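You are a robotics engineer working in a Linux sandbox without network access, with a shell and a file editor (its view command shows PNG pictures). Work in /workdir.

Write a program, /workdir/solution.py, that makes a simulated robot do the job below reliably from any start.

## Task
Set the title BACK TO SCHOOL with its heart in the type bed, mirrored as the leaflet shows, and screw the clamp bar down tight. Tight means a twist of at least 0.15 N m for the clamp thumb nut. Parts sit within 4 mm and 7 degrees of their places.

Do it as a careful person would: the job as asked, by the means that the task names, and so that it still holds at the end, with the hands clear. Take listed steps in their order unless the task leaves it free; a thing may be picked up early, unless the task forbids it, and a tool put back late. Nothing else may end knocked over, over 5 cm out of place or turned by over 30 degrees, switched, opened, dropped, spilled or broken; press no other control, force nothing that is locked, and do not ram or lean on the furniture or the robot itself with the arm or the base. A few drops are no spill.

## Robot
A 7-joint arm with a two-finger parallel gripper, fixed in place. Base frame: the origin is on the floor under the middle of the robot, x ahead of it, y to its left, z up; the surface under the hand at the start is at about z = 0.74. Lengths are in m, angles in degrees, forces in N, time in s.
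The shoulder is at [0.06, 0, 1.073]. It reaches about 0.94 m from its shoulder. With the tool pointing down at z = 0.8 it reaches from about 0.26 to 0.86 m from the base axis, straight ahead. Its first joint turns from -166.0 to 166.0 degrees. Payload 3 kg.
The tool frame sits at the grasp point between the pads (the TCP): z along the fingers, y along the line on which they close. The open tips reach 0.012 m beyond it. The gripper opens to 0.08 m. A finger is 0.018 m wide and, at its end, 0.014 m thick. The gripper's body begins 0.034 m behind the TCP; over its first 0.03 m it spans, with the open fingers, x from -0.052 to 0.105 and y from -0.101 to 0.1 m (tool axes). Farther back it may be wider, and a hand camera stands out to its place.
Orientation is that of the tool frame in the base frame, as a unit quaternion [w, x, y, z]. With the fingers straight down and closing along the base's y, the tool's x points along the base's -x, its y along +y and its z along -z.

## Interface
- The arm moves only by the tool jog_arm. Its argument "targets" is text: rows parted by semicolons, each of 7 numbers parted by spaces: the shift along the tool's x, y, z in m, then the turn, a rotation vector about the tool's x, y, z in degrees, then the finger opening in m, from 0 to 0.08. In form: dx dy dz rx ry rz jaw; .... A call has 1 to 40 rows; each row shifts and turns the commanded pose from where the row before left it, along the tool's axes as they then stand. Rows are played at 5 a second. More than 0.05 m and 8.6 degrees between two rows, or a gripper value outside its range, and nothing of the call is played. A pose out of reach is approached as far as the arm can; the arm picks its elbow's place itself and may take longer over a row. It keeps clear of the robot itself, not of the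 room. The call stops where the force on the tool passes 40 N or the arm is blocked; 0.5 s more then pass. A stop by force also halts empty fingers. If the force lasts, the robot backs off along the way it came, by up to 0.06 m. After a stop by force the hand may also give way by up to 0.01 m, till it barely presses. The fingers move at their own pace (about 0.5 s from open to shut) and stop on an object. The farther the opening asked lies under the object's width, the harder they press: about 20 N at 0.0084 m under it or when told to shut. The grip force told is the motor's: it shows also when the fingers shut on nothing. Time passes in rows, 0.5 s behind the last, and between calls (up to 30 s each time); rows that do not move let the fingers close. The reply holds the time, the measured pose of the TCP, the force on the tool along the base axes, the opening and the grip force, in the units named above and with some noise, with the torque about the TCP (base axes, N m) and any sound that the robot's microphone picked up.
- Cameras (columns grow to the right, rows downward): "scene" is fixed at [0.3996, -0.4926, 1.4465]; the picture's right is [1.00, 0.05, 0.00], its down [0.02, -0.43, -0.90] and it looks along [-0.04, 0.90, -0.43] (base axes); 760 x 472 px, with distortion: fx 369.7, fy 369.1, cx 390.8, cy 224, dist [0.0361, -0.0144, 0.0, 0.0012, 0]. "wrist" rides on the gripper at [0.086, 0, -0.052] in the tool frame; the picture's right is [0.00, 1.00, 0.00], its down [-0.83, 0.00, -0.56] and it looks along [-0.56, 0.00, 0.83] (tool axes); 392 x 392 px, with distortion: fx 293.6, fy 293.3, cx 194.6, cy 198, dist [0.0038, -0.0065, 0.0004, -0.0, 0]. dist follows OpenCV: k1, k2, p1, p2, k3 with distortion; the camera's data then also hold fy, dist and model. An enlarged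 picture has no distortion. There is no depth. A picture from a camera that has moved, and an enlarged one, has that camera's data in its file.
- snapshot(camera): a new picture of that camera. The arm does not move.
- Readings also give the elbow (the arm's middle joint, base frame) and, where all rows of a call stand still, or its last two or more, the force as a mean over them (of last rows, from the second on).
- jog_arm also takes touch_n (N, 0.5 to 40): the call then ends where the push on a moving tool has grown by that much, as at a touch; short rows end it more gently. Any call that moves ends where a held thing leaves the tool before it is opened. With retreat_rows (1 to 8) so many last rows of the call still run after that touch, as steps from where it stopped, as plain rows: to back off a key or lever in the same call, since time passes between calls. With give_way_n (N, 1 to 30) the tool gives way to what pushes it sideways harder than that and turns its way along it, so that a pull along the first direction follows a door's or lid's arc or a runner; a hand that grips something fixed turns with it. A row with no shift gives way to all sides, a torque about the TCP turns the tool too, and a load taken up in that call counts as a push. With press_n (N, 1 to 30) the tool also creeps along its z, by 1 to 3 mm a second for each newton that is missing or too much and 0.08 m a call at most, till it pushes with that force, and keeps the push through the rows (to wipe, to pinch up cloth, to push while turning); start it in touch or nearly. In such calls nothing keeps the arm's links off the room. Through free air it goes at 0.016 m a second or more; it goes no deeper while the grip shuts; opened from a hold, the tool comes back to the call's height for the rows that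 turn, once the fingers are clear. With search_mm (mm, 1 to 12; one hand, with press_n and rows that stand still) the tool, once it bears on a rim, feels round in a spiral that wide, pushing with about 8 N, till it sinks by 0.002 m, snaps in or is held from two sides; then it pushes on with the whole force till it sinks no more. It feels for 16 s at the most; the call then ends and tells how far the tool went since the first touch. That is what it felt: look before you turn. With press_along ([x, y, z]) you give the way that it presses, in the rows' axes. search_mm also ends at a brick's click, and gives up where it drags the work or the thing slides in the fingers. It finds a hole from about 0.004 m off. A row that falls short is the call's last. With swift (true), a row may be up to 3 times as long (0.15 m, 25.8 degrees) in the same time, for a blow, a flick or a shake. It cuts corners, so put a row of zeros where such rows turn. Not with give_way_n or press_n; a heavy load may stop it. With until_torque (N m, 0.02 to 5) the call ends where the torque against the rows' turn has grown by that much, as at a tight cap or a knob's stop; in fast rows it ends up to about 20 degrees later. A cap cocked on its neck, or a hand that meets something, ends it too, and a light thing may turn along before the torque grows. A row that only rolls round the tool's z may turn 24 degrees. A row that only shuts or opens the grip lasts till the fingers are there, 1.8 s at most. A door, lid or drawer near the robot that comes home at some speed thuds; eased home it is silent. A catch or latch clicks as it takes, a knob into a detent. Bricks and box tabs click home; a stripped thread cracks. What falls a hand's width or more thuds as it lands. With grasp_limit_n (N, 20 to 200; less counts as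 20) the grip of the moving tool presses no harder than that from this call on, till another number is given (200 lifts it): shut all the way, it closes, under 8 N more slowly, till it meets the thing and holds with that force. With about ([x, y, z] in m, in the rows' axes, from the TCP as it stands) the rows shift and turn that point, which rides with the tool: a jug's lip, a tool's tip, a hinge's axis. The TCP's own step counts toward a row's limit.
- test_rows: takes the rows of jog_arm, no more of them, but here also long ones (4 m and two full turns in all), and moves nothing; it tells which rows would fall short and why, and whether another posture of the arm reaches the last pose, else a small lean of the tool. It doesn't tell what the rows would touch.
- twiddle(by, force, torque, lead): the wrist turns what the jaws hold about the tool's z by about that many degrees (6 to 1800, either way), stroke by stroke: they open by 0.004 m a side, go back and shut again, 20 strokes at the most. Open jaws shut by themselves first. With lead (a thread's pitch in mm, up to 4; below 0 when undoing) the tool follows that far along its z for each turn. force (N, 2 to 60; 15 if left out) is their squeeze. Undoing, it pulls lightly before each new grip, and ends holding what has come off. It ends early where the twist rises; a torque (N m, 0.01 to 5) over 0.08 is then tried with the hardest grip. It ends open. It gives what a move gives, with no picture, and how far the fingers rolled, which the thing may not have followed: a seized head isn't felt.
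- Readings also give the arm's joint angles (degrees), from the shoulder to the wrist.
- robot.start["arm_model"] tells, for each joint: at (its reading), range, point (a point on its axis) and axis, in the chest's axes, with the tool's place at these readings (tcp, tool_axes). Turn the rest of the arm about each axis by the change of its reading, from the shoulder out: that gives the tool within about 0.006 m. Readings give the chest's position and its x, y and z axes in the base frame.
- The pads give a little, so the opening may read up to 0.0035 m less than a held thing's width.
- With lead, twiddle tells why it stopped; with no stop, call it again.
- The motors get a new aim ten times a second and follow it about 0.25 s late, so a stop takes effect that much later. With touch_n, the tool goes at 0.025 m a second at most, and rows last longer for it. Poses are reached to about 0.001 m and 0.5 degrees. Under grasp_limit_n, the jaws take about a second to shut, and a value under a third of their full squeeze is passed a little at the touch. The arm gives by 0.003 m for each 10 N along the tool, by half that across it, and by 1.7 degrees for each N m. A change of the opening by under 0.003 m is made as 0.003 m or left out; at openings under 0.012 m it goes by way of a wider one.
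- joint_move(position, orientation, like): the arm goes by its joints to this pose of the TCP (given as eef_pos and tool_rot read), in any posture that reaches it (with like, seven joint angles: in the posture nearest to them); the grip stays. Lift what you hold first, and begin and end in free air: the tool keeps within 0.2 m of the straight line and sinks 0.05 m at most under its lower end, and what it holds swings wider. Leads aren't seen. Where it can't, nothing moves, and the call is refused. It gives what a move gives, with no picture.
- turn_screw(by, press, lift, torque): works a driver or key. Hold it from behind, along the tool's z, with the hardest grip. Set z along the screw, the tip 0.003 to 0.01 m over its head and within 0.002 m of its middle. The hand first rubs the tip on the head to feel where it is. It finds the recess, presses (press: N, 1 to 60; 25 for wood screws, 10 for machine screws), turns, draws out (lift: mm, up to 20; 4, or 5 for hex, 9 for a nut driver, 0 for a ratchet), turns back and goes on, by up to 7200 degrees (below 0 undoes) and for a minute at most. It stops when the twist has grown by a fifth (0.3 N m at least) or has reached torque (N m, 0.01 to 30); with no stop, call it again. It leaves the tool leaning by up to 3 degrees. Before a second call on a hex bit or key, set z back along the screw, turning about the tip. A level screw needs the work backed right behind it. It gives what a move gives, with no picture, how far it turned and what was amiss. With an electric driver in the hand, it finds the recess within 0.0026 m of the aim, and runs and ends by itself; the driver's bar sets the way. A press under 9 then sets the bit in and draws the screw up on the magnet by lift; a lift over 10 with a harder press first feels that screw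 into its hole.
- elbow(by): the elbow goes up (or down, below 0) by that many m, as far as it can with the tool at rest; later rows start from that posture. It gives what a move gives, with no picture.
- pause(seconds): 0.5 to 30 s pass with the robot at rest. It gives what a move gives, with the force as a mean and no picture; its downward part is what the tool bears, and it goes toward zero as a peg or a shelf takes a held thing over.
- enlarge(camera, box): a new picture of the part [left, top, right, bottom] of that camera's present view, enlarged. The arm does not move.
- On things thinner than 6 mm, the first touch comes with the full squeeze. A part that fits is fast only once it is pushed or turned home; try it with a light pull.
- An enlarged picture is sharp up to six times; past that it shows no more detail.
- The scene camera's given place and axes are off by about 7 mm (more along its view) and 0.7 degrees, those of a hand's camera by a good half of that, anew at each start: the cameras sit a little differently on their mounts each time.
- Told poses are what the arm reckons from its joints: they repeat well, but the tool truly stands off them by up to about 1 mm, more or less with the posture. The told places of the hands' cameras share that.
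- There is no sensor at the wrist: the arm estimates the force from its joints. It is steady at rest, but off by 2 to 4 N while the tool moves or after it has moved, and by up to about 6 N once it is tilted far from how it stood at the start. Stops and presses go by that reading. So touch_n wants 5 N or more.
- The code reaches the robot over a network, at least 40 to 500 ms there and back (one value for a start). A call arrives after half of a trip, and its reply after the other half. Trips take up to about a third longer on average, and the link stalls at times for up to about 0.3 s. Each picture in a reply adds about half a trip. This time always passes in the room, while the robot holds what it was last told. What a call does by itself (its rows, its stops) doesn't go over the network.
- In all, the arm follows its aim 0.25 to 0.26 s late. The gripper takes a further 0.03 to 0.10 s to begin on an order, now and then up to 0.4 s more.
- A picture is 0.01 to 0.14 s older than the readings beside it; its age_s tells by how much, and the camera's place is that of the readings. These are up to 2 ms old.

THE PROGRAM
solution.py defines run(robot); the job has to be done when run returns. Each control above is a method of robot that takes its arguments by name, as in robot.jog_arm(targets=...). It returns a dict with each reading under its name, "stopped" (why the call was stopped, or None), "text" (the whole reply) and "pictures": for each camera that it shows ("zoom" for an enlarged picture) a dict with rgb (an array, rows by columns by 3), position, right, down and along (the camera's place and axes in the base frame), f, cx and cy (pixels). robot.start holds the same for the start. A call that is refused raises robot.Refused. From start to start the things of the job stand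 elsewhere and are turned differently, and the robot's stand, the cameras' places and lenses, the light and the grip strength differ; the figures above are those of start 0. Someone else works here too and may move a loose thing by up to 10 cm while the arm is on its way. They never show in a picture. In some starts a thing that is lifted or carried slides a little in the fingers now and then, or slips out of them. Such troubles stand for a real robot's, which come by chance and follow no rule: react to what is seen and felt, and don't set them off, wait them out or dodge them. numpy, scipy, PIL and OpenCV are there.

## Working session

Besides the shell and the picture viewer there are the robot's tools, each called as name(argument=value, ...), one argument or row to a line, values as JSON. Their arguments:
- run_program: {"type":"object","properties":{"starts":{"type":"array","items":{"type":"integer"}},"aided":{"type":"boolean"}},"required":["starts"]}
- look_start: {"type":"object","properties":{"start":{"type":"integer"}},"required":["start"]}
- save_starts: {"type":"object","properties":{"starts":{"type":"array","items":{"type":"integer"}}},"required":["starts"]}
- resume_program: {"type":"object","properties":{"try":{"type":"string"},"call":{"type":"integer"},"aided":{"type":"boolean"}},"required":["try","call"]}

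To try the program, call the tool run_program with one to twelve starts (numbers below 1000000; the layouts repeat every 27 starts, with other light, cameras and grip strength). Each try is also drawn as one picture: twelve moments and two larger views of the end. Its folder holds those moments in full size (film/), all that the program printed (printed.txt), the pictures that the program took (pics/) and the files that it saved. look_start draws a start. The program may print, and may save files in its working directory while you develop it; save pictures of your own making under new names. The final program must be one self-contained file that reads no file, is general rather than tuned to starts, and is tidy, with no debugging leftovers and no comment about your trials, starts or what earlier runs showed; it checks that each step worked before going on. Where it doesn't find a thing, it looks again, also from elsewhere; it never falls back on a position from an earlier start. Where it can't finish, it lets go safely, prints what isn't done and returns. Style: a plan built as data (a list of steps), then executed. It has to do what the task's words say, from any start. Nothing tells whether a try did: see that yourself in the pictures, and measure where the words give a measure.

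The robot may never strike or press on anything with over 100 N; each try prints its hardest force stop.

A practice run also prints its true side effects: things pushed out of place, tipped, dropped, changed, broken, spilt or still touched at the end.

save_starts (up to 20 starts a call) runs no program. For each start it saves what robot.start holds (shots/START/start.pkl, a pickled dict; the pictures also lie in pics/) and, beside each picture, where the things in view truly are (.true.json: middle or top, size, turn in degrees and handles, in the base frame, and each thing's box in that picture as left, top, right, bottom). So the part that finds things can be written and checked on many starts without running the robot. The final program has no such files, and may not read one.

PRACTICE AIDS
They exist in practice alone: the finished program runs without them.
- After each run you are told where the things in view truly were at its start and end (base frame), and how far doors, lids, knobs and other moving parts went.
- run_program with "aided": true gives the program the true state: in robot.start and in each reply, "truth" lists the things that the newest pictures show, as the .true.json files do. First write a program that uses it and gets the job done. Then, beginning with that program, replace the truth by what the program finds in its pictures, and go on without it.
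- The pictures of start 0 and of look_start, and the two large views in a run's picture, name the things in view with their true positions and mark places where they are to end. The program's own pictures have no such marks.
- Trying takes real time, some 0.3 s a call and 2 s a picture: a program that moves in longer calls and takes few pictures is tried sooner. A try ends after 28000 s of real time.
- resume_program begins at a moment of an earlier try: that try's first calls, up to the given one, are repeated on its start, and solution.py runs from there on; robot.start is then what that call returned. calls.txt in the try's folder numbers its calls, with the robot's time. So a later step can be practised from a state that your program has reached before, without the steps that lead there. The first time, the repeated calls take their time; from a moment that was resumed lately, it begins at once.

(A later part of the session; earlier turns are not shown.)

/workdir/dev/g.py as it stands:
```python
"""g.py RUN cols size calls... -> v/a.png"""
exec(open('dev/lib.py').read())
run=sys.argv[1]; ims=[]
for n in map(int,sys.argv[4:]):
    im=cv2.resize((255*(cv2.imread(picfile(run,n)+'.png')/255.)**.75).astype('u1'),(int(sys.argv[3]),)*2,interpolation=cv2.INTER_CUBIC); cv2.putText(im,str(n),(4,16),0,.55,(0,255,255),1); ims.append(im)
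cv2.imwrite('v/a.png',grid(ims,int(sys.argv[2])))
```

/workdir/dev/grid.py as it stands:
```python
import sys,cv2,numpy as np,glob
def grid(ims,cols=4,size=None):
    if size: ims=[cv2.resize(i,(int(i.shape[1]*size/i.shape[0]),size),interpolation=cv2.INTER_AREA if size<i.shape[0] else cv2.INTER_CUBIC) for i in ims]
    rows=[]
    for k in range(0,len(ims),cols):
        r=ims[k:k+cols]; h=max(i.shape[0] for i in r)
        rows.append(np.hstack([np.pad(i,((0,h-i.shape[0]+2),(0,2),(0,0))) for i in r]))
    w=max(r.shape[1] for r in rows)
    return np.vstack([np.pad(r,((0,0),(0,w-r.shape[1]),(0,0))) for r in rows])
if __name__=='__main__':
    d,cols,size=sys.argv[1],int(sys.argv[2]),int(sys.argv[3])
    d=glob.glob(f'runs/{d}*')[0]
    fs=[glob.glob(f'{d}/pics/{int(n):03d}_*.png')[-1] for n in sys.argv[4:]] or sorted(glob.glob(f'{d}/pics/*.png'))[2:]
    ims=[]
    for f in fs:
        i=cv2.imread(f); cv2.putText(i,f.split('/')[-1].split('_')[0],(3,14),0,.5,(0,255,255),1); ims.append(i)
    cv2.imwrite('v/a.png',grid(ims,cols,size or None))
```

```bash
cd /workdir && cat src/80_job.py src/90_plan.py; ls -d runs/046*; cat dev/x_drops.py
```

```text
# --------------------------------------------------------------------------------------
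# The steps of the job
# --------------------------------------------------------------------------------------

ROWS = {"long": ("B", "A", "C", "K", "heart", "T", "O"), "short": ("S", "C", "H", "O", "O", "L")}
STUDS = {"right": 1, "left": -1}
TIGHT = 0.16  # N m
PINCH_TWIST = 0.0057  # N m that a pinch on the knurl safely passes on, for each newton of grip
FINGERTIP_PUSH = 25.0  # N
BAR_GRIP = pose_of(np.multiply((22, 0, BAR_TOP - 7 + FINGERTIP), MM), pointing_down(180))
NUT_GRIP = pose_of((2.5 + FINGERTIP) * MM * Z, pointing_down(0))


def slot(pocket, index):
    """A block's pose in the bed. Mirrored, a row runs from the pocket's right end to the left."""
    middle, half = np.multiply(POCKETS[pocket], MM)
    widths = [BLOCKS[name].width for name in ROWS[pocket]]
    return pose_of([half - sum(widths[:index]) - widths[index] / 2, middle, POCKET_FLOOR * MM])


class Typesetter(Handler):
    def __init__(self, robot):
        super().__init__(robot)
        self.set = {}  # the parts that have been put in the bed, by their places

    def in_bed(self, thing):
        return inv(self.bench.bed.pose) @ thing.pose

    def set_block(self, pocket, index):
        """Lowers a block into its pocket beside the row and slides it up; the last one goes mid-gap."""
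        block, place = BLOCKS[ROWS[pocket][index]], slot(pocket, index)
        half, last = block.width / 2 / MM, index == len(ROWS[pocket]) - 1
        self.fetch(block, self.ready_grips(place, (half - 10.8, 0, 20), ((0, 0), (0.6, 180))))
        self.bring(shifted(place, -2 * MM * X), 30)
        lag = self.row_lag(pocket, index - 1) if index else 0
        entry = shifted(place, ((lag - ROW_SLACK * MM) / 2 if last else lag - 2.5 * MM) * X)
        for aside in ((0, 0), (0, 0), (0, 0.45), (0, -0.45), (0.9, 0), (-0.9, 0), (0, 0.9), (0, -0.9)):
            if self.bench.room(self.tool_for(place, 0.5), 2 * BODY_HALF * MM + 3 * MM, [self.held]) < -MM:
                raise Setback(f"held like this, the {block.name} leaves the fingers no room in the bed")
            target = shifted(entry, np.r_[aside, 0] * MM)
            self.line_up(target, 7.5, [(-half, 0, 0), (half, 0, 0)], (0.5 if last else 1.2, 0.22))
            if self.lower(target, 0.7) < 2:
                break
            self.go(shifted(self.arm.aim, 6 * MM * Z), step=3 * MM)
            self.measure_grip()
        else:
            raise Setback(f"the {block.name} does not go into its pocket")
        if not last:
            self.arm.move(self.tool_for(shifted(place, [MM, aside[1] * MM, 0]), 0.7), step=MM, free=False)
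            note("slide", md(inv(place) @ self.held_in_bed()), self.arm.reading["ft_force"])  # DEV
        self.set[pocket, index] = self.release(1.7 * MM)
        if not self.block_in_place(pocket, index, self.look(self.set[pocket, index].middle, 0.03)):
            raise Setback(f"the {block.name} does not stand in its place")

    def row_lag(self, pocket, index):
        """How far a block stands short of its slot. Seen from close by, it tells where the bed lies lengthwise."""
        bed, thing = self.bench.bed, self.set[pocket, index]
        if self.arm.pose[:3, 0] @ bed.pose[:3, 0] > 0:
            seated, support = self.fit_seated(pocket, index, self.singled_out(thing, self.look(thing.middle, 0.025)))
            lag = (inv(bed.pose @ slot(pocket, index)) @ seated)[0, 3]
            note("row", lag * 1000, support)  # DEV
            if support > 0.7:
                self.bench.move_bed(bed.pose @ pose_of(np.clip(lag, -2.5 * MM, 2.5 * MM) * X))
                thing.pose = seated
        return min(0, (inv(slot(pocket, index)) @ self.in_bed(thing))[0, 3])

    def singled_out(self, thing, view):
        """The view with all else that stands around a part in the bed screened off."""
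        bench = self.bench
        return view.behind(bench.boxes([thing, bench.bed, self.held]) + BED.at(bench.bed.pose, -MM))

    def fit_seated(self, pocket, index, view):
        guesses = [self.bench.bed.pose @ slot(pocket, index) @ pose_of(x * MM * X) for x in (1, -1, -3)]
        return best_fit([view], self.set[pocket, index].shape, guesses, (4, 2, 0.05, 0.05, 0.05, 3), (1.5, 0.9, 0.5))

    def block_in_place(self, pocket, index, view):
        thing, place = self.set[pocket, index], self.bench.bed.pose @ slot(pocket, index)
        view = self.singled_out(thing, view)
        seated, _ = self.fit_seated(pocket, index, view)
        thing.pose, support = fit_edges([view], thing.shape, seated, (4, 4, 1.5, 4, 4, 4), (0.4, 0.3, 0.2, 0.2))
        sight = place[:3, 3] - view.eye
        blur = 0.06 * sight @ sight  # depth is the least sure part of a fit
        depth = np.clip((thing.pose - seated)[:3, 3] @ unit(sight), -blur, blur)
        thing.pose = shifted(thing.pose, -depth * unit(sight))
        off = to_twist(inv(place) @ thing.pose)
        note("placed", thing.shape.name, md(from_twist(off)), support)  # DEV
        thing.placed = bool(support > 0.66 and (np.abs(off[:3] / MM + [1, 0, 0]) < (4, 2.5, 3)).all()
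                            and np.degrees(norm(off[3:])) < 5)
        return thing.placed

    def read_rows(self):
        """Looks at the whole title from above; returns the slots whose block is not in its place."""
        self.study_bed()
        wrong = []
        for pocket, names in ROWS.items():
            for group in (range(3), range(3, len(names))):
                view = self.look([self.set[pocket, index].middle for index in group], 0.022)
                wrong += [(pocket, index) for index in group if not self.block_in_place(pocket, index, view)]
        return wrong

    def proofread(self):
        for pocket, index in self.read_rows():
            self.set_block(pocket, index)

    def lay_bar(self):
        """Brings the bar down between the rows on to the tips of the studs, and lets it slide home."""
        self.fetch(BAR, [(0, BAR_GRIP)])
        place = self.handiest(pose_of(BED_TOP * MM * Z), self.grip)
        self.bring(place @ pose_of([8 * MM, 24 * MM, 0]), 30)
        self.go(self.tool_for(place, 30))
        self.line_up(place, 21, [(-STUD_X, 0, 0), (STUD_X, 0, 0)], (0.35, 0.35))
        fingertips = apply(place @ self.grip, Fingers(self.arm.opening).corners)[:, 2].min() / MM
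        self.lower(place, max(8, POCKET_FLOOR + GLYPH_TOP + 2 - fingertips))
        bar = self.set["bar"] = self.release(3 * MM)
        bar.pose, bar.placed = self.bench.bed.pose @ place, True

    def seat_bar(self):
        """Sees that the bar has gone down both studs; eases it down or lays it anew if it has not."""
        for visit in range(6):
            self.study_bed()
            high = self.high_bar_ends()
            if self.set["bar"].placed:
                return
            if high and visit % 3 < 2:
                self.ease_bar_end(high[visit % len(high)])
            else:
                self.lay_bar()
        raise Setback("the bar does not sit on its studs")

    def high_bar_ends(self):
        """Looks at the bar from the bed's long side; returns the ends that have not gone down their studs."""
        bench, bar = self.bench, self.set["bar"]
        seats = np.array([(-STUD_X, 0, BED_TOP), (STUD_X, 0, BED_TOP)]) * MM
        views = [self.look(apply(bench.bed.pose, seat * [0.9, 1, 1.5]), 0.036).behind(bench.boxes([bench.bed, bar]))
                 for seat in seats]
        ends = [seats + np.outer(rises, MM * Z) for rises in itertools.product((0, 6, 13), repeat=2)]
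        guesses = [bench.bed.pose @ pose_of((a + b) / 2, swing(X, b - a)) for a, b in ends]
        bar.pose, support = best_fit(views, BAR, guesses, (2, 0.7, 2, 0.3, 1, 0.3), (1.5, 0.9, 0.5, 0.3))
        offsets = (apply(self.in_bed(bar), seats * X) - seats) / MM
        note("bar", offsets.ravel(), support)  # DEV
        bar.placed = bool(support > 0.55 and np.abs(offsets).max() < 3.5)
        return [side for side, offset in zip((-1, 1), offsets) if support > 0.55 and offset[2] >= 3.5]

    def ease_bar_end(self, side):
        """Rests the shut fingers on an end of the bar that hangs on its stud, and jiggles it down."""
        spot = apply(self.set["bar"].pose, np.multiply((side * 81, 0, BAR_TOP + FINGERTIP), MM))
        tool = min((pose_of(spot, self.bench.bed.pose[:3, :3] @ pointing_down(yaw)) for yaw in (0, 180)),
                   key=lambda pose: abs(wrist_roll(pose)))
        self.travel(backed_off(tool, 0.03))
        self.arm.set_jaw(0)
        self.arm.move(backed_off(tool, -5 * MM), step=2 * MM, touch_n=5, free=False)
        ring = [self.arm.aim @ pose_of(turn(Z, 45 * k) @ X * 0.12 * k * MM) for k in range(1, 20)]
        self.arm.move(*ring, self.arm.aim, press_n=5)
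        note("ease", md(inv(tool) @ self.arm.pose), self.arm.reading["ft_force"])  # DEV
        self.open_and_leave(0)

    def nut_seat(self, side):
        return self.handiest(pose_of(np.multiply((side * STUD_X, 0, BED_TOP + TAB_TOP), MM)), NUT_GRIP)

    def start_nut(self, side):
        """Sets a nut on a stud and starts it on the thread."""
        seat, bed = self.nut_seat(side), self.bench.bed
        self.fetch(NUT, [(0, NUT_GRIP)])
        self.bring(seat, 35)
        stud = self.look(apply(bed.pose @ seat, 7 * MM * Z), 0.012).behind(self.set["bar"].boxes)
        pose, _ = fit_edges([stud], BED, bed.pose, (2, 2, 0.01, 0.001, 0.001, 0.001), (1, 0.6, 0.3, 0.2))
        note("stud", md(inv(bed.pose) @ pose))  # DEV
        self.bench.move_bed(pose)
        for aside in sorted(itertools.product((0, 1.1, -1.1, 2.2, -2.2), (0, 1.2, -1.2)), key=norm):
            target = shifted(seat, np.r_[aside, 0] * MM)
            self.line_up(target, 13, [(0, 0, 0)], (0.4, 0.4))
            if self.lower(target, THREAD_LENGTH - 1) < THREAD_LENGTH + 2:
                break
        else:
            raise Setback("the nut does not go on its stud")
        self.catch_thread()
        self.set["nut", side] = self.release(3 * MM)
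        if self.nut_height(side) is None:
            raise Setback("the nut has not stayed on its stud")

    def catch_thread(self):
        """Turns the nut in the fingers back to find the thread, then on under a light push."""
        self.go(self.arm.aim @ pose_of(rotation=turn(Z, -STROKE / 2)), free=False)
        self.arm.move(self.arm.aim @ pose_of(rotation=turn(Z, STROKE)), press_n=5)

    def nut_height(self, side):
        """How many mm a nut stands over the bar, or None if it is not on its stud."""
        nut, seat = self.set["nut", side], self.bench.bed.pose @ self.nut_seat(side)
        view = self.look(apply(seat, NUT.middle), 0.025)
        seen = max((fit_nut(view, seat @ pose_of(rise * MM * Z)) for rise in (0, 3, 6)), key=lambda fit: fit.match)
        off = (inv(seat) @ seen.pose)[:3, 3] / MM
        note("nut", md(inv(seat) @ seen.pose), seen.match)  # DEV
        nut.pose = seen.pose
        nut.placed = bool(seen.match > FAIR_MATCH and norm(off[:2]) < 4
                          and angle_between(seen.pose[:3, 2], seat[:3, 2]) < 7)
        return off[2] if nut.placed else None

    def tighten_nut(self, side):
        """Runs a nut down in strokes that clear the bar, until it sinks no more and has held the twist twice."""
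        if not self.set["nut", side].placed:
            self.start_nut(side)
        bed, grip, opening = self.bench.bed, self.nut_seat(side) @ NUT_GRIP, (2 * NUT_RADIUS + 6) * MM
        self.travel(backed_off(bed.pose @ grip, 0.055))
        height, holds, pinch_twist = np.inf, 0, PINCH_TWIST * self.arm.strength
        for visit in range(12):
            before, height = height, self.nut_height(side) if self.measure_bed() else None
            if height is None:
                raise Setback("the nut is not under the hand")
            middle = bed.pose @ grip
            middle[:2, 3] = self.set["nut", side].pose[:2, 3]
            if not visit:
                self.reach_in(middle, opening + 4 * MM)
            stuck = height > before - 0.35
            if stuck and height > THREAD_LENGTH / 2:
                self.go(middle, free=False)
                self.arm.set_jaw(0)
                self.catch_thread()
                self.arm.set_jaw(opening)
            elif stuck or height < 0.8:
                holds = holds + 1 if self.arm.twist(min(TIGHT, pinch_twist)) else 0
            count = 3 if holds else int(np.clip(height / THREAD_PITCH * 360 / STROKE + 2, 4, 12))
            if self.arm.strokes(middle, count, opening):
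                self.open_and_leave(3 * MM)
                raise Setback("the fingers met something while turning the nut")
            self.go(middle @ pose_of(rotation=turn(Z, -15)), free=False)
            if holds >= 2 and stuck:
                if pinch_twist < TIGHT:
                    self.bear_down(middle)
                return self.open_and_leave(2 * MM)
        self.open_and_leave(2 * MM)
        raise Setback("the nut does not come tight")

    def bear_down(self, middle):
        """Turns a seated nut on with the shut fingers pressed on its top, which twists harder than a weak pinch."""
        over, strokes = backed_off(middle, (NUT_TOP + 4 + FINGERTIP) * MM - NUT_GRIP[2, 3]), 0
        self.go(backed_off(self.arm.aim, 0.014), free=False)
        self.arm.set_jaw(0)
        for _ in range(5):
            self.go(over @ pose_of(rotation=turn(Z, -STROKE / 2)), free=False)
            strokes += self.arm.rub_round(FINGERTIP_PUSH)
            if strokes == 2:
                return self.arm.set_jaw(2 * NUT_RADIUS * MM)
        raise Setback("the fingertips get no hold on the nut")

    def inspect(self):
        wrong = [ROWS[pocket][index] for pocket, index in self.read_rows()]
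        heights = {name: self.nut_height(side) for name, side in STUDS.items()}
        wrong += [f"{name} nut" for name, height in heights.items() if height is None or height > 4]
        if wrong:
            raise Setback("out of place: " + ", ".join(wrong))


# --------------------------------------------------------------------------------------
# The plan, and carrying it out
# --------------------------------------------------------------------------------------


@dataclass
class Step:
    title: str
    action: object
    arguments: tuple = ()


PLAN = [
    Step("calibrate the hand camera", Typesetter.calibrate),
    Step("find the cutting mat", Typesetter.locate_mat),
    Step("find the parts", Typesetter.survey),
    Step("measure the type bed", Typesetter.study_bed),
    *(Step(f"set {name} in the {pocket} pocket", Typesetter.set_block, (pocket, index))
      for pocket, names in ROWS.items() for index, name in enumerate(names)),
    Step("proofread the title", Typesetter.proofread),
    Step("lay the clamp bar on", Typesetter.lay_bar),
    Step("seat the clamp bar", Typesetter.seat_bar),
    *(Step(f"{verb} the {name} nut", action, (side,)) for name, side in STUDS.items()
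      for verb, action in (("start", Typesetter.start_nut), ("tighten", Typesetter.tighten_nut))),
    Step("inspect the work", Typesetter.inspect),
]
RECOVER = Step("empty the hand", Typesetter.recover)
STAND_CLEAR = Step("take the hand away", Typesetter.stand_clear)
TRIES = 6


def attempt(job, step):
    try:
        step.action(job, *step.arguments)
        return True
    except (Setback, job.robot.Refused, ValueError, IndexError, cv2.error) as trouble:
        if not isinstance(trouble, Setback): note("TRACE", __import__("traceback").format_exc())  # DEV
        print(f"{step.title}: {trouble}")
        return False


def achieve(job, step):
    for _ in range(TRIES):
        if attempt(job, step):
            return True
        attempt(job, RECOVER)
    return False


def run(robot):
    robot = dev_robot(robot)  # DEV
    job = Typesetter(robot)
    for number, step in enumerate(PLAN):
        if dev_step(job, number, step): continue  # DEV
        if not achieve(job, step):
            print("Not done:", "; ".join(left.title for left in PLAN[number:]))
            break
    else:
        print("The title is set and clamped.")
    dev_step(job, len(PLAN), None)  # DEV
    attempt(job, STAND_CLEAR)
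runs/046_start1000
runs/046_start1002
runs/046_start1007
runs/046_start1009
runs/046_start1012
runs/046_start1013
runs/046_start1015
runs/046_start1017
runs/046_start1020
runs/046_start1024
# practice only: lets parts fall while they are carried, to exercise the recovery
_J={'job':None,'left':0,'rng':None}
_step=dev_step
def dev_step(job,number,step):
    if _J['rng'] is None: _J['rng']=np.random.default_rng(int(job.arm.lens['f']*1000)+SEED)
    _J['job']=job; rng=_J['rng']; a=step and step.action
    _J['left']=int(rng.random()<P_BLOCK) if a is Typesetter.set_block else int(rng.random()<.7) if a is Typesetter.lay_bar else 2 if a is Typesetter.start_nut else 0
    if a is Typesetter.tighten_nut or a is Typesetter.inspect: return True
    return _step(job,number,step)
SEED,P_BLOCK=0,.65
_play=Arm.play
def _play2(self,stations,free=True,**o):
    job=_J['job']
    if _J['left'] and _J.get('bringing') and job.held and not o and len(stations)>4:
        rng=_J['rng']; _J['left']-=1
        over=np.array([job.bench.floor(p[:3,3])[2]>TABLE+.012 for p,_ in stations[:-2]])
        w=np.where(over,4.,1.); k=rng.choice(len(w),p=w/w.sum()); wide=self.opening+.008
        _play(self,stations[:max(k-1,1)]+[(p,wide) for p,_ in stations[max(k-1,1):k+2]],free=False); _play(self,[(self.aim,0)]*3,free=False); self.aim=self.pose
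        note('DROP',job.held.shape.name,(job.held_in_bed()[:3,3]*1e3).round()); return 'the held thing left the tool'
    return _play(self,stations,free,**o)
Arm.play=_play2
_bring=Handler.bring
def _bring2(self,*a):
    _J['bringing']=True
    try: return _bring(self,*a)
    finally: _J['bringing']=False
Handler.bring=_bring2
_p=print
def print(*a,**k):
    if k or 'left the tool' not in str(a): _p(*a,**k)
_att=attempt
def attempt(job,step):
    ok=_att(job,step)
    if step is RECOVER:
        _S[1000+_D['n']]=_pack(job); pickle.dump(_S,open('states.pkl','wb'))
    return ok
```

```bash
cd /workdir && for r in runs/046_*; do echo == $r; grep -c DROP $r/notes.txt; cat $r/printed.txt | cut -c1-150 | sort | uniq -c; done; cat dev/n.sh; cat dev/lib.py
```

```text
== runs/046_start1000
3
      1 Not done: proofread the title; lay the clamp bar on; seat the clamp bar; start the right nut; tighten the right nut; start the left nut; tighten the l
      4 proofread the title: the arm was stopped (stopped in row 6: the force on the tool changed by as much as was asked; the commanded pose now lies on the 
      2 proofread the title: the arm was stopped (stopped in row 7: the force on the tool changed by as much as was asked; the commanded pose now lies on the 
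== runs/046_start1002
8
      1 The title is set and clamped.
      2 start the right nut: the fingers did not shut on the nut
== runs/046_start1007
3
      1 Not done: set H in the short pocket; set O in the short pocket; set O in the short pocket; set L in the short pocket; proofread the title; lay the cla
      4 set H in the short pocket: the H could not be brought into the hand
      1 set H in the short pocket: the H is nowhere to be seen
== runs/046_start1009
8
      1 Not done: start the left nut; tighten the left nut; inspect the work
      1 set A in the long pocket: the fingers met something on their way in
      4 start the left nut: the nut is nowhere to be seen
== runs/046_start1012
7
      1 Not done: start the left nut; tighten the left nut; inspect the work
      1 set S in the short pocket: the fingers met something on their way in
      1 start the left nut: the fingers did not shut on the nut
      4 start the left nut: there is no room or reach to take the nut
      2 start the right nut: the fingers did not shut on the nut
== runs/046_start1013
8
      1 The title is set and clamped.
      1 start the left nut: the fingers did not shut on the nut
== runs/046_start1015
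3
      1 Not done: set H in the short pocket; set O in the short pocket; set O in the short pocket; set L in the short pocket; proofread the title; lay the cla
      5 set H in the short pocket: the H is nowhere to be seen
== runs/046_start1017
8
      1 The title is set and clamped.
      1 set L in the short pocket: the L does not go into its pocket
      1 start the left nut: the fingers met something on their way in
== runs/046_start1020
3
      1 Not done: set H in the short pocket; set O in the short pocket; set O in the short pocket; set L in the short pocket; proofread the title; lay the cla
      5 set H in the short pocket: the H is nowhere to be seen
== runs/046_start1024
8
      1 The title is set and clamped.
      1 start the left nut: the fingers did not shut on the nut
      1 start the right nut: the fingers met something on their way in
#!/bin/bash
# n.sh RUN from to
awk -v a=$2 -v b=$3 '{n=substr($1,2)+0} n>=a && n<=b' runs/$1/notes.txt | sed -e 's/stopped in row \([0-9]*\): the force on the tool changed.*got/touch r\1/' | cut -c1-170
import sys,glob,pickle,json,time
sys.path.insert(0,'dev')
from grid import grid
for _f in sorted(glob.glob('src/*.py')): exec(compile(open(_f).read(),_f,'exec'))
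np.set_printoptions(precision=2,suppress=True,linewidth=170)
def md(T): return to_twist(T)*[1e3,1e3,1e3,57.296,57.296,57.296]
def draw(v,items,k=2,gam=.7):
    im=cv2.resize((255*(v.rgb[:,:,::-1]/255.)**gam).astype('u1'),None,fx=k,fy=k,interpolation=cv2.INTER_CUBIC)
    for sh,T in items:
        e=apply(inv(T),v.eye); P=apply(T,joined(sh.edges(e),sh.grooves(e),sh.borders(e))[0]); P=P[v.shows(P)]
        for u in v.project(P): cv2.circle(im,tuple(int(round(c)) for c in (u+.5)*k-.5),1 if k>1 else 0,(0,255,0),-1)
    return im
def loadlog(run): return pickle.load(open(glob.glob(f'runs/{run}*')[0]+'/log.pkl','rb'))
def note(*a): pass
def rdir(run): return glob.glob(f'runs/{run}*')[0]
def recs(run):
    f=open(rdir(run)+'/rec.pkl','rb'); R={}
    while True:
        try: n,k,kw,r=pickle.load(f); R[n]=(k,kw,r)
        except EOFError: return R
def states(run): return pickle.load(open(rdir(run)+'/states.pkl','rb'))
def picfile(run,n):
    R=recs(run); ks=[k for k,r in R.items() if r[0]=='enlarge']; fs=sorted(glob.glob(rdir(run)+'/pics/*_zoom.json'),key=lambda f:int(f.split('/')[-1].split('_')[0]))
    return fs[len(fs)-len(ks)+ks.index(n)][:-5]
def pic(run,n):
    f=picfile(run,n); p=json.load(open(f+'.json')); p['rgb']=cv2.imread(f+'.png')[:,:,::-1]
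    S=states(run); s=S[max(S)]; v=View(p,s['corr'],s['cast']); R=recs(run); v.o=[r[2]['opening'] for k,r in R.items() if k<n and 'opening' in r[2]][-1]
    v.screens=[(v.tool,*b) for b in finger_boxes(v.o)]; return v
def rect(v,T,half,res=.05e-3):
    a=np.arange(-half[0],half[0]+1e-9,res);b=np.arange(half[1],-half[1]-1e-9,-res)
    A,B=np.meshgrid(a,b); return sample(v.smooth,v.project(apply(T,np.dstack([A,B,0*A]))))[:,:,::-1].astype('u1').copy()
def bench(s):
    shapes=dict(BLOCKS,bed=BED,bar=BAR,nut=NUT,chip=REST,lump=LUMP); b=Bench(s['mat']); b.things=[Thing(shapes[t[0]],*t[1:]) for t in s['things']]; return b
```

```bash
cd /workdir && cat src/45_finding.py; cat src/10_parts.py | cut -c1-160
```

```text
# --------------------------------------------------------------------------------------
# Recognising things in pictures
# --------------------------------------------------------------------------------------


@dataclass(eq=False)
class Thing:
    shape: Shape
    pose: np.ndarray
    match: float = 1.0  # how well the picture bore it out, 0 to 1
    legible: bool = True  # false for a block whose letter faces away
    placed: bool = False
    snags: tuple = ()  # the tool rotations in which the fingers have failed to take it where it lies

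    @property
    def middle(self):
        return apply(self.pose, self.shape.middle)

    @property
    def corners(self):
        return apply(self.pose, self.shape.corners)

    @property
    def boxes(self):
        return self.shape.at(self.pose)


def find_mat(view):
    """The cutting mat's rough pose, with y pointing away from the robot."""
    teal = cv2.morphologyEx(view.teal.astype(np.uint8), cv2.MORPH_CLOSE, np.ones((3, 3)))
    patches = [view.onto_plane(blob, (TABLE + MAT_TOP * MM) * Z)[:, :2].astype(np.float32)
               for blob in blobs(teal, 50)]
    points = np.zeros((0, 2), np.float32)
    for patch in patches:
        more = np.vstack([points, patch])
        if (np.sort(cv2.minAreaRect(more)[1]) < np.sort(MAT_HALF) * 2 * MM + 0.05).all():
            points = more
    if len(points) < 500:
        return None
    centre, (width, height), angle = cv2.minAreaRect(points)
    outward = heading(centre) - 90
    return pose_of([*centre, TABLE], turn(Z, outward + wrap(angle + 90 * (width < height) - outward, 180)))


class Patch:
    """The red and the wooden pixels around a point, for comparing with a block's silhouette."""

    def __init__(self, view, point, cells):
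        self.view, self.cells = view, cells
        self.step = 0.056 * view.scale(point) / cells
        self.origin = view.project(point) - self.step * cells / 2
        pixels = self.origin + self.step * np.dstack(np.meshgrid(*[np.arange(cells)] * 2))
        self.red, self.whole, hidden = (sample(mask.astype(np.float32), pixels) > 0.5
                                        for mask in (view.red, view.red | view.wood, view.outline(view.screens)))
        self.shown = ~hidden & ((pixels >= 0) & (pixels < view.size)).all(2)
        self.whole = self._middle_part(self.whole & self.shown)
        self.red &= self.whole
        self.red_weight = min(0.7, 12 * self.red.mean() + 0.05)

    def _middle_part(self, mask):
        brush = np.ones((self.cells // 30 | 1,) * 2, np.uint8)
        solid = cv2.morphologyEx(mask.astype(np.uint8), cv2.MORPH_CLOSE, brush)
        count, labels = cv2.connectedComponents(cv2.morphologyEx(solid, cv2.MORPH_OPEN, brush))
        inner = labels[self.cells // 3:-self.cells // 3, self.cells // 3:-self.cells // 3]
        return (labels == 1 + np.bincount(inner.ravel(), minlength=count + 1)[1:].argmax()) & self.shown

    def _fixed(self, pose, points):
        return np.round((self.view.project(apply(pose, points)) - self.origin) / self.step * 16).astype(np.int32)

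    def paint(self, block, pose):
        canvas = np.zeros((self.cells, self.cells), np.uint8)
        layers = [([cv2.convexHull(self._fixed(pose, block.corners[k:k + 8]))], 1) for k in (0, 8)]
        foot, top = ([self._fixed(pose, loop + z * MM * Z) for loop in block.loops] for z in (BODY_TOP, GLYPH_TOP))
        layers += [([a + (b - a) * k // 4 for a, b in zip(foot, top)], 2) for k in range(5)]
        for outlines, colour in layers if facing(self.view, pose) > 0 else layers[::-1]:
            cv2.fillPoly(canvas, outlines, colour, shift=4)
        return (canvas == 2) & self.shown, (canvas > 0) & self.shown

    def centred(self, block, pose):
        """The pose shifted, at its height, until the silhouette lies on what is seen."""
        layer = 0 if facing(self.view, pose) > 0.3 else 1
        moments = [cv2.moments(masks[layer].view(np.uint8), True)
                   for masks in ((self.red, self.whole), self.paint(block, pose))]
        if not (moments[0]["m00"] and moments[1]["m00"]):
            return pose
        seen, painted = (np.array([m["m10"], m["m01"]]) / m["m00"] for m in moments)
        middle = apply(pose, block.middle)
        moved = self.view.onto_plane(self.view.project(middle) + self.step * (seen - painted), middle)
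        return shifted(pose, moved - middle)

    def likeness(self, block, pose):
        slack = 0.004 * self.cells**2
        red, whole = ((np.count_nonzero(a & b) + slack) / (np.count_nonzero(a | b) + slack)
                      for a, b in zip(self.paint(block, pose), (self.red, self.whole)))
        return self.red_weight * red + (1 - self.red_weight) * whole


def facing(view, pose):
    """The cosine of the angle under which a view sees a block's letter."""
    return unit(view.eye - apply(pose, GLYPH_TOP * MM * Z)) @ pose[:3, 2]


def standing(ups, step):
    return [turn(Z, yaw) @ (swing(up, Z) if np.any(up[:2]) else turn(X, 90 - 90 * up[2]))
            for up in np.array(ups, float) for yaw in range(0, 360, step)]


UPRIGHT = standing([Z], 8)
TIPPED = standing([turn(Z, way) @ turn(X, 20) @ Z for way in range(0, 360, 45)], 12)
TOPPLED = standing([up for up in itertools.product((-1, 0, 1), repeat=3) if 0 < np.count_nonzero(up) < 3], 12)
GOOD_MATCH, FAIR_MATCH = 0.78, 0.62
ROUGH_FIT, FINE_FIT = (4, 2.5, 1.5, 1), (0.7, 0.5, 0.4, 0.3, 0.3)


def fit_block(view, block, guess, spreads=(1.5, 0.9, 0.5, 0.3, 0.2)):
    pose, support = fit_edges([view], block, guess, (6, 6, 6, 8, 8, 8), spreads)
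    likeness = Patch(view, apply(pose, block.middle), 224).likeness(block, pose)
    return Thing(block, pose, (likeness + support) / 2, bool(facing(view, pose) > 0.4))


def polish(view, thing):
    """Fits a block again from poses rocked about its letter, for as long as that does better."""
    top = pose_of(GLYPH_TOP * MM * Z)
    rocks = [top @ pose_of(rotation=turn(turn(Z, way) @ X, 7)) @ inv(top) for way in range(0, 360, 60)]
    while True:
        best = max((fit_block(view, thing.shape, thing.pose @ rock, (0.6, 0.4, 0.3, 0.2)) for rock in rocks),
                   key=lambda fit: fit.match)
        if best.match < thing.match + 0.005:
            return thing
        thing = best


def reread(view, thing):
    """Tries every letter, both ways up, in a block's place."""
    fits = [fit_block(view, block, thing.pose @ way, (0.4, 0.2, 0.12))
            for block in BLOCKS.values() for way in (np.eye(4), HALF_TURN)]
    return max(fits, key=lambda fit: fit.match)


def recognise_block(view, ground, blocks):
    """The block, out of these, that best explains what stands over a point of the floor."""
    patch, best = Patch(view, ground + 0.013 * Z, 84), None
    for rotations in (UPRIGHT, TIPPED, TOPPLED):
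        guesses = [(block, patch.centred(block, block.resting(rotation, ground)))
                   for block in blocks for rotation in rotations]
        guesses.sort(key=lambda guess: -patch.likeness(*guess))
        fits = sorted((fit_block(view, *guess) for guess in guesses[:16]), key=lambda fit: -fit.match)
        best = max([polish(view, fit) for fit in fits[:2]] + [best] * bool(best), key=lambda fit: fit.match)
        if best.match > GOOD_MATCH and best.legible:
            break
    return best


def recognise_nut(view, ground):
    rotations = [np.eye(3), turn(X, 180)]
    rotations += [turn(Z, yaw) @ turn(X, tilt) for tilt in (20, 55, 90, 160) for yaw in range(0, 360, 30)]
    fits = [fit_nut(view, NUT.resting(rotation, ground)) for rotation in rotations]
    return max(fits, key=lambda fit: fit.match + 0.05 * fit.pose[2, 2] ** 20)


def fit_nut(view, guess):
    pose, support = fit_edges([view], NUT, guess, (6, 6, 6, 5, 5, 0.1), (2.5, 1.5, 0.9, 0.5, 0.3, 0.2))
    height, radius = (NUT_TOP, NUT_FACE) if apply(inv(pose), view.eye)[2] > 0 else (0, NUT_HUB)
    ring = apply(pose, along_circle(height * MM * Z, 0.85 * radius * MM, 36)[0])
    ring = ring[view.shows(ring)]
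    brass = sample((view.brass | view.glare).astype(np.float32), view.project(ring)[None]).mean() if len(ring) else 0
    return Thing(NUT, pose, 0.7 * support + 0.3 * brass)


def steel_places(views, shape, mat, skip):
    """Rough poses where the views show a dark, cold patch of this shape's size, likeliest first."""
    cell = 0.004
    x, y = np.meshgrid(*(np.arange(low, high, cell) for low, high in zip(*WORK_AREA)))
    points = apply(mat, np.dstack([x, y, np.full_like(x, 0.017)]))
    votes, seen = np.zeros(x.shape), np.zeros(x.shape)
    for view in views:
        steel = (view.warmth < np.where(view.teal, -0.14, 0.04)) & ~(view.red | view.glare | view.outline(skip))
        shown = view.shows(points.reshape(-1, 3)).reshape(x.shape)
        votes += shown * (2 * sample(steel.astype(np.float32), view.project(points)) - 1)
        seen += shown
    steel = (votes / np.maximum(seen, 1)).astype(np.float32)
    offsets = np.dstack(np.meshgrid(*[np.arange(-38, 39) * cell] * 2))
    yaws, scores = np.arange(0, 180, 2), []
    for yaw in yaws:
        outside = box_distance(offsets @ turn(Z, yaw)[:2, :2], *shape.boxes[0, :, :2])
        core, rim = outside == 0, (outside > cell) & (outside < 3.5 * cell)
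        scores.append(cv2.filter2D(steel, -1, core / core.sum() - rim / rim.sum(), borderType=cv2.BORDER_CONSTANT))
    score, yaw = np.max(scores, axis=0), yaws[np.argmax(scores, axis=0)]
    for _ in range(3):
        at = np.unravel_index(score.argmax(), score.shape)
        if score[at] > 0.7:
            yield pose_of([*points[at][:2], TABLE + MAT_TOP * MM], mat[:3, :3] @ turn(Z, yaw[at]))
        score[np.hypot(x - x[at], y - y[at]) < 0.03] = 0


def fit_steel(views, shape, guess, spreads):
    """Fits the bar, or slides the bed as it lies, starting from several places across and along it."""
    guesses = [guess @ pose_of(spreads[0] * MM * np.array([x, y, 0])) for x in (-1, 0, 1) for y in (-1, 0, 1)]
    askew = shape is BAR and BAR.askew(guess)
    doubt = (6, 6, 4, 8 if askew else 0.01, 3, 3) if shape is BAR else (6, 6, 0.01, 0.001, 0.001, 3)
    pose, support = best_fit(views, shape, guesses, doubt, spreads)
    spine = apply(pose, np.linspace(*shape.boxes[0], 20))
    in_view = np.any([view.frames(spine) for view in views], axis=0).mean()
    return Thing(shape, pose, (support - 0.04 * askew) * (in_view > 0.6))


# --------------------------------------------------------------------------------------
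# The kit and the hand (lengths in mm; a part's frame lies in the middle of its underside)
# --------------------------------------------------------------------------------------

# The raised, mirrored letters as seen from above: outlines and holes, in tenths of a mm.
GLYPHS = {
    "A": "-26,100 -76,-62 -90,-62 -90,-100 -18,-100 -18,-62 -36,-62 -28,-36 28,-36 36,-62 18,-62 18,-100 "
         "90,-100 90,-62 76,-62 26,100 | 0,56 17,1 -17,1",
    "B": "70,100 -20,100 -38,95 -50,86 -61,72 -68,51 -68,31 -64,15 -54,1 -63,-12 -68,-24 -70,-39 -68,-56 "
         "-61,-75 -51,-87 -38,-96 -20,-100 70,-100 70,-62 52,-62 52,62 70,62 | 14,-18 14,-62 -16,-62 -24,-58 "
         "-29,-50 -30,-36 -25,-24 -15,-18 | 14,62 14,20 -13,20 -23,25 -28,34 -28,46 -23,56 -13,62",
    "C": "0,100 -24,98 -34,92 -48,81 -72,80 -72,37 -39,37 -22,55 -9,59 0,59 10,55 27,39 33,26 37,3 34,-22 "
         "26,-41 11,-55 -2,-59 -17,-57 -30,-47 -41,-30 -75,-43 -66,-65 -51,-83 -29,-96 -9,-100 8,-99 23,-95 "
         "38,-85 50,-74 68,-42 75,-8 74,15 64,52 42,81 17,97",
    "H": "-87,100 -87,62 -71,62 -71,-62 -87,-62 -87,-100 -19,-100 -19,-62 -35,-62 -35,-14 35,-14 35,-62 "
         "19,-62 19,-100 88,-100 88,-62 71,-62 71,62 88,62 88,100 19,100 19,62 35,62 35,22 -35,22 -35,62 "
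         "-19,62 -19,100",
    "K": "-85,100 -85,62 -73,62 -17,4 -71,-62 -85,-62 -85,-100 -26,-100 -26,-62 29,3 29,-62 11,-62 11,-100 "
         "85,-100 85,-62 67,-62 67,62 85,62 85,100 11,100 11,62 29,62 29,8 -26,62 -26,100",
    "L": "68,100 -5,100 -5,62 13,62 13,-62 -30,-62 -30,-25 -67,-25 -67,-100 68,-100 68,-62 50,-62 50,62 68,62",
    "O": "0,100 25,95 48,81 67,59 78,31 83,0 78,-31 67,-59 48,-81 25,-95 0,-100 -25,-95 -48,-81 -67,-59 "
         "-78,-31 -82,0 -78,31 -67,59 -48,81 -25,95 | 0,60 17,55 31,42 40,23 43,0 40,-23 31,-42 17,-55 0,-60 "
         "-17,-55 -31,-42 -40,-23 -43,0 -40,23 -31,42 -17,55",
    "S": "-8,100 -25,96 -43,83 -53,68 -65,68 -65,29 -25,29 -23,41 -19,50 -12,56 -2,60 11,58 20,47 20,39 10,29 "
         "-37,11 -51,0 -58,-11 -62,-22 -63,-45 -60,-62 -55,-73 -43,-86 -23,-97 -4,-100 23,-95 42,-82 53,-67 "
         "65,-67 65,-28 25,-28 22,-44 13,-57 4,-61 -7,-60 -17,-55 -21,-48 -22,-38 -17,-30 -9,-25 28,-11 46,1 "
         "53,10 59,24 61,53 53,76 39,90 16,99",
    "T": "80,100 -80,100 -80,38 -42,38 -42,62 -20,62 -20,-62 -38,-62 -38,-100 38,-100 38,-62 20,-62 20,62 "
         "42,62 42,38 80,38",
    "heart": "0,51 -9,66 -20,74 -33,79 -49,80 -62,78 -78,69 -91,53 -95,37 -93,23 -86,9 -76,-3 -22,-49 -11,-61 "
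             "0,-80 11,-61 22,-49 76,-3 86,9 93,23 95,37 91,53 78,69 62,78 49,80 33,79 20,74 9,66",
    "E": "73,100 -72,100 -72,31 -33,31 -33,62 12,62 12,20 -23,20 -23,-19 12,-19 12,-62 -33,-62 -33,-29 "
         "-72,-29 -72,-100 73,-100 73,-62 54,-62 54,62 73,62",
    "N": "93,100 35,100 -36,-26 -36,62 -23,62 -23,100 -92,100 -92,62 -77,62 -77,-100 -35,-100 36,26 36,-62 "
         "23,-62 23,-100 93,-100 93,-62 77,-62 77,62 93,62",
}
SIDE_BEARING = 1.25
FOOT_HALF, FOOT_TOP, BODY_HALF, BODY_TOP, GLYPH_TOP = 15.0, 5.0, 12.0, 21.0, 23.0

BED_HALF, BED_TOP, POCKET_FLOOR, POCKET_HALF = (125.0, 46.0), 16.5, 11.5, 15.5
POCKETS = {"long": (21.0, 68.0), "short": (-21.0, 55.0)}  # y of the middle line, half the length
ROW_SLACK = 3.0
STUD_X, STUD_RADIUS, STUD_TIP, STUD_TOP = 106.0, 3.0, 2.0, 30.0
BAR_HALF, TAB_TOP, BACK_HALF, BAR_TOP, HOLE_RADIUS = (120.0, 8.0), 4.0, 86.0, 13.0, 3.5
BEVEL, BACK_BEVEL = 0.15, 0.38
MAT_HALF, MAT_TOP = (380.0, 160.0), 6.0
THREAD_PITCH, THREAD_LENGTH = 1.0, 6.0
NUT_RADIUS, NUT_FACE, NUT_HUB, NUT_BORE, NUT_COLLAR, NUT_TOP = 11.0, 10.09, 7.9, 3.3, 3.0, 11.0

FINGERTIP = 12.0
# Edges of a fingertip that the hand camera sees; y counts outward from the pad.
FINGER_LINES = [((8.53, 9.40, 9.80), (8.41, 9.43, -3.85)), ((7.98, 13.95, 10.28), (8.53, 9.40, 9.80)),
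                ((8.53, 9.40, 9.80), (8.66, 0.81, 9.31)), ((8.57, 8.03, -5.77), (-9.28, 7.96, -5.87)),
                ((-8.56, 7.59, -5.79), (-8.71, -0.01, -5.51)), ((8.42, 14.31, 8.39), (8.44, 14.39, -5.79)),
                ((-9.28, 7.96, -5.87), (-10.18, 14.02, -16.40))]
FINGER_BOXES = [((-9, 0, -6), (9, 14.4, FINGERTIP)), ((-11.5, 7.5, -19), (11.5, 22, -6)),
                ((-11.5, 12, -34), (11.5, 28, -19))]
HAND_BOXES = [((-20, -101, -100), (20, 101, -34)), ((-32, -101, -100), (32, 101, -39)),
              ((-52, -17, -92), (-20, 17, -43)), ((20, -15, -100), (107, 15, -58)),
              ((76, -15, -58), (100, 15, -44)), ((-60, -60, -260), (60, 60, -100))]

# Around the mat, in its frame (m): where parts may lie, and what the hand keeps out of (origin, lean, box).
WORK_AREA = ((-0.56, -0.44), (0.56, 0.18))
KEEP_OUT = {"leaflet": ((0, 0.18, 0), -27, (-0.27, 0, 0), (0.25, 0.1, 0.33)),
            "tray": ((0.473, 0, 0), 0, (0, -0.158, 0), (0.3, 0.158, 0.083)),
            "back wall": ((0, 0.36, 0), 0, (-1, 0, 0), (1, 0.1, 1)),
            "side wall": ((-0.66, 0, 0), 0, (-0.1, -1, 0), (0, 1, 1))}
```

```bash
cd /workdir && grep -n "DROP\|placed B\|placed A\|STEP\|step" runs/046_start1000/notes.txt | cut -c1-170 | head -70; echo; tail -40 runs/046_start1000/notes.txt | cut -c1-170
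```

```text
53:#95 placed B [-0.67  0.19  0.14  0.05 -1.14  0.15] 0.8473
59:#107 DROP A [39. 21. 54.]
71:#133 placed A [-0.51 -0.01  0.17  0.12 -1.04  0.07] 0.8245
151:#283 DROP S [ 45. -20.  54.]
199:#376 DROP H [ 10. -21.  54.]
290:#546 placed B [-3.87 -1.31 -0.04  3.34 -1.51  2.05] 0.2044
291:#546 placed A [-2.12  0.87  0.15  1.25  0.97  0.21] 0.839
336:#627 placed B [-4.01 -1.24  0.03  1.94 -1.45  1.42] 0.2193
337:#627 placed A [-2.12  0.6   0.26  1.22 -0.79  0.14] 0.8433
364:#664 placed B [-4.72 -0.74  0.05  2.6   0.85  1.49] 0.1984
365:#664 placed A [-2.43  0.56  0.24  1.11 -0.82  0.67] 0.8502
392:#701 placed B [-3.18 -1.78  0.13  0.72 -4.51  0.75] 0.214
393:#701 placed A [-3.17  0.01 -0.09  0.06  0.93  0.44] 0.8352
420:#738 placed B [-4.85  0.4   0.64  4.37  0.54  1.88] 0.2033
421:#738 placed A [-3.24 -0.02 -0.1  -0.3  -0.13 -0.02] 0.8291
448:#775 placed B [-0.65 -0.94  0.2   0.41 -4.36 -3.07] 0.2432
449:#775 placed A [-1.64 -0.09  0.04  0.16 -0.59  0.45] 0.84

#749 shut 0.023 0.024 42.4 [-0.17  0.01 -0.34 -0.15 -0.06  0.11]
#753 bed [ 1.35 -1.02 -0.48  0.   -0.    0.11] 0.8799
#754 in hand [ 0.17  0.02 -0.26  0.06 -1.06  0.37] 0.6514 0.023
#755 stopped: stopped in row 7: the force on the tool changed by as much as was asked; the commanded pose now lies on the row's line, as far along as the tool got
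#755 PRINT proofread the title: the arm was stopped (stopped in row 7: the force on the tool changed by as much as was asked; the commanded pose now lies on the row's lin
#757 set down [578.03 397.74 766.64] [ 0.02 -0.   -1.  ]
#759 stopped: stopped in row 14: the force on the tool changed by as much as was asked; the commanded pose now lies on the row's line, as far along as the tool got
#759 down [ 0.65  0.3  -0.96 -0.18 -0.08  0.1 ] stopped in row 14: the force on the tool changed by as much as was asked; the commanded pose now lies on the row's line, a
#765 steel [np.float64(0.78), np.float64(0.59), np.float64(0.56), np.float64(0.78)] bed@[442.6 513.4 760.4] yaw -44.9 tilt 0.0 m 0.78
#768 study [-1.41  0.85  0.48 -0.55  0.33 -0.11] [ 0.   -0.   -0.1  -0.55  0.33  0.  ] 0.7968
#771 steel [np.float64(0.75), np.float64(0.55), np.float64(0.61), np.float64(0.75)] bed@[442.7 513.1 761. ] yaw -44.8 tilt 0.0 m 0.75
#774 study [-0.24  0.15  0.04 -0.09  0.19  0.01] [-0.    0.   -0.05 -0.09  0.19  0.  ] 0.8199
#775 placed B [-0.65 -0.94  0.2   0.41 -4.36 -3.07] 0.2432
#775 placed A [-1.64 -0.09  0.04  0.16 -0.59  0.45] 0.84
#775 placed C [-3.    0.36  0.23  1.22 -0.28 -0.44] 0.8417
#776 placed K [-2.96  0.52  0.2   1.24 -0.61  0.06] 0.824
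#776 placed heart [-3.37 -0.37 -0.25 -1.22  0.4  -0.13] 0.8376
#776 placed T [-3.74  0.69  0.33  1.52  1.9   0.62] 0.8446
#776 placed O [-3.44  0.7   0.27  1.37  0.92 -0.14] 0.8515
#777 placed S [ 0.01  0.22  0.17  1.01 -0.72  0.17] 0.835
#777 placed C [ 0.6   0.27  0.21  0.88 -1.85 -0.99] 0.8572
#777 placed H [-0.2   0.41  0.1   0.84  0.22 -0.11] 0.8641
#778 placed O [-0.6   0.32  0.15  1.25  1.15  0.58] 0.8339
#778 placed O [-0.38  0.58  0.14  1.01  0.69 -0.04] 0.8754
#778 placed L [-2.06  0.13  0.12  1.13 -0.12  0.38] 0.8341
#779 grasp True [-2.55  0.   20.  ] [ 0. -0. -1.] 0.036 0.5741
#782 examine B@[579.4 397.2 758.4] yaw -44.7 tilt 0.8 m 0.86 [-0.05  0.38  0.86  0.31 -0.69  0.  ]
#783 grasp True [-2.55  0.   20.  ] [ 0. -0. -1.] 0.036 0.5743
#786 shut 0.0232 0.024 42.9 [-0.64  0.63  0.28 -0.   -0.    0.01]
#790 bed [ 1.25 -0.95 -0.21  0.   -0.    0.1 ] 0.8716
#791 in hand [ 0.28  0.08 -0.12  0.29 -0.98  0.08] 0.7235 0.0232
#792 stopped: stopped in row 6: the force on the tool changed by as much as was asked; the commanded pose now lies on the row's line, as far along as the tool got
#792 PRINT proofread the title: the arm was stopped (stopped in row 6: the force on the tool changed by as much as was asked; the commanded pose now lies on the row's lin
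#794 set down [578.26 397.53 765.87] [ 0.02 -0.01 -1.  ]
#796 stopped: stopped in row 14: the force on the tool changed by as much as was asked; the commanded pose now lies on the row's line, as far along as the tool got
#796 down [ 0.45  0.17 -0.82  0.15  0.08 -0.  ] stopped in row 14: the force on the tool changed by as much as was asked; the commanded pose now lies on the row's line, a
#802 steel [np.float64(0.74), np.float64(0.57), np.float64(0.58), np.float64(0.74)] bed@[442.7 513.3 760.7] yaw -44.9 tilt 0.0 m 0.74
#805 study [-1.36  1.09  0.04 -0.1   0.07 -0.19] [ 0.   -0.   -0.22 -0.1   0.07  0.  ] 0.7991
#805 PRINT Not done: proofread the title; lay the clamp bar on; seat the clamp bar; start the right nut; tighten the right nut; start the left nut; tighten the left nut; 
#805 ===== 25 None robot 1391s real 2115s
```

```bash
cd /workdir && bash dev/n.sh 046_start1000 90 140; bash dev/n.sh 046_start1000 540 600; python3 dev/g.py 046_start1000 3 420 95 133 546
```

```text
#90 lower 0.7 [ 0.05 -0.25  0.65  0.15  0.01  0.01] [-0.9, -0.8, 1.5]
#91 slide [-0.87  0.12  0.85  0.21  0.16  0.01] [-3.3, 1.0, 1.7]
#95 placed B [-0.67  0.19  0.14  0.05 -1.14  0.15] 0.8473
#95 ===== 5 set A in the long pocket robot 172s real 421s
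#96 grasp True [-0.55  0.   20.  ] [-0.  0. -1.] 0.036 0.412
#99 examine A@[382.4 362.4 752. ] yaw -62.9 tilt 0.4 m 0.87 [ 0.1  -0.8   0.54  0.34  0.07 -0.36]
#100 grasp True [-0.55  0.   20.  ] [-0.  0. -1.] 0.036 0.4111
#103 shut 0.0232 0.024 42.9 [-0.4   0.61  0.31  0.    0.    0.28]
#107 DROP A [39. 21. 54.]
#112 identify A@[456.4 457.5 774.2] yaw -49.8 tilt 0.8 m 0.90
#113 grasp True [-0.55  0.   20.  ] [-0.  0. -1.] 0.036 0.5241
#116 examine A@[455.8 457.3 775.5] yaw -49.9 tilt 0.4 m 0.82 [-0.34 -0.61  1.3   0.05 -0.44 -0.06]
#117 grasp True [-0.55  0.   20.  ] [ 0.  0. -1.] 0.036 0.5233
#120 shut 0.0232 0.024 42.7 [ 0.25  0.09  0.34 -0.05 -0.1   0.05]
#124 bed [-0.32  0.4  -0.05 -0.01  0.01 -0.03] 0.827
#125 in hand [ 0.26  0.03 -0.32  0.01 -0.77  0.08] 0.6991 0.0232
#126 settle 0 [-0.4   0.32  0.05 -0.06  0.08 -0.32] 1.838
#127 settle 1 [-0.46  0.11 -0.26 -0.06  0.08 -0.32] 0.8729
#128 lower 0.7 [ 0.02  0.27  0.75  0.06  0.08 -0.15] [-2.1, -1.4, -0.3]
#129 slide [-0.36  0.24  0.75  0.01  0.18 -0.15] [-4.0, 1.4, 0.3]
#133 placed A [-0.51 -0.01  0.17  0.12 -1.04  0.07] 0.8245
#133 ===== 6 set C in the long pocket robot 230s real 491s
#134 grasp True [-2.05  0.   20.  ] [-0. -0. -1.] 0.036 0.435
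#137 examine C@[276.4 461.3 752.4] yaw -166.2 tilt 1.0 m 0.85 [-0.16 -0.07 -2.19 -0.42 -0.96  0.  ]
#138 grasp True [-2.05  0.   20.  ] [-0. -0. -1.] 0.036 0.4357
#542 identify B@[573.5 406.7 752.8] yaw -57.5 tilt 88.6 m 0.84 unread
#542 steel [np.float64(0.79), np.float64(0.6), np.float64(0.62), np.float64(0.76)] bed@[442.4 513.  761. ] yaw -44.9 tilt 0.0 m 0.79
#545 study [ 0.23  0.03  0.04 -0.21  0.18 -0.18] [ 0.    0.   -0.26 -0.16  0.1   0.  ] 0.8269
#546 placed B [-3.87 -1.31 -0.04  3.34 -1.51  2.05] 0.2044
#546 placed A [-2.12  0.87  0.15  1.25  0.97  0.21] 0.839
#546 placed C [-2.25  0.38 -0.07  0.13  0.83 -0.81] 0.8667
#547 placed K [-2.15  0.87  0.21  1.43  0.32  0.09] 0.833
#547 placed heart [-2.72 -0.21 -0.29 -1.31 -0.09  0.6 ] 0.8219
#547 placed T [-3.03  0.88  0.26  1.59  0.61  0.52] 0.8601
#547 placed O [-3.22  0.73  0.28  1.34  0.75 -0.03] 0.8503
#548 placed S [ 0.01  0.38  0.15  1.13 -0.32  0.22] 0.8272
#548 placed C [ 0.49  0.42  0.2   0.99 -1.21 -0.16] 0.833
#548 placed H [ 0.03  0.49  0.1   0.79 -0.05 -0.13] 0.8495
#549 placed O [ 0.11  0.39  0.16  1.29 -0.4   0.34] 0.8432
#549 placed O [-0.23  0.59  0.14  0.99  0.65 -0.12] 0.8676
#549 placed L [-1.91  0.1   0.12  1.01 -0.18  0.35] 0.8275
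#552 gone B@[495.4 486.7 768.7] yaw -42.9 tilt 3.7 m 0.89
#556 grasp False [ 7.99  0.85 18.7 ] [-0.17 -0.1  -0.98] 0.03753 0.5957
#559 examine B@[573. 405. 754.] yaw -52.2 tilt 88.5 m 0.84 [-0.57 -0.64 -1.7  -0.69  0.1   0.12]
#560 grasp False [ 6.55  0.   18.41] [-0.17  0.   -0.98] 0.036 0.5756
#563 shut 0.0232 0.024 43.1 [ 0.14 -0.1   0.26 -0.01  0.04  0.08]
#565 set down [622.81 352.69 769.44] [ 0.71  0.   -0.71]
#567 stopped: touch r14
#567 down [-0.73  0.56  0.98 -0.21  0.1   0.17] touch r14 [-0.1, 1.5, 4.2]
#571 grasp True [-2.55 -0.   20.  ] [ 0. -0. -1.] 0.036 0.5848
#573 gone L@[579.7 396.  757.5] yaw -50.1 tilt 0.0 m 0.86 unread
#574 identify B@[615.8 362.4 754.1] yaw -53.9 tilt 88.5 m 0.86
#578 grasp False [ 6.12  0.   22.36] [ 0.71 -0.   -0.71] 0.036 0.5965
#581 examine B@[615.8 362.8 755.5] yaw 136.5 tilt 93.7 m 0.77 unread [ 1.92  0.26  0.14  0.32 -5.21 -0.33]
#582 grasp False [ 8.35  0.   21.67] [ 0.71 -0.01 -0.71] 0.036 0.5945
#585 shut 0.023 0.024 43.4 [ 0.76 -0.41  0.38 -0.03  0.13 -0.29]
#587 set down [610.47 364.74 771.83] [-0.42 -0.   -0.91]
#589 stopped: touch r13
#589 down [ 0.9   0.16 -0.39  0.03 -0.11 -0.14] touch r13 [-1.7, -1.5, 1.6]
#593 grasp False [ 0.   0.  19.5] [ 0.  0. -1.] 0.036 0.5806
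#596 examine B@[611.3 363.5 758.4] yaw -49.6 tilt 0.9 m 0.89 [4.47 0.05 0.94 0.15 0.9  0.1 ]
#597 grasp True [-2.55  0.   20.  ] [-0. -0. -1.] 0.036 0.5806
```

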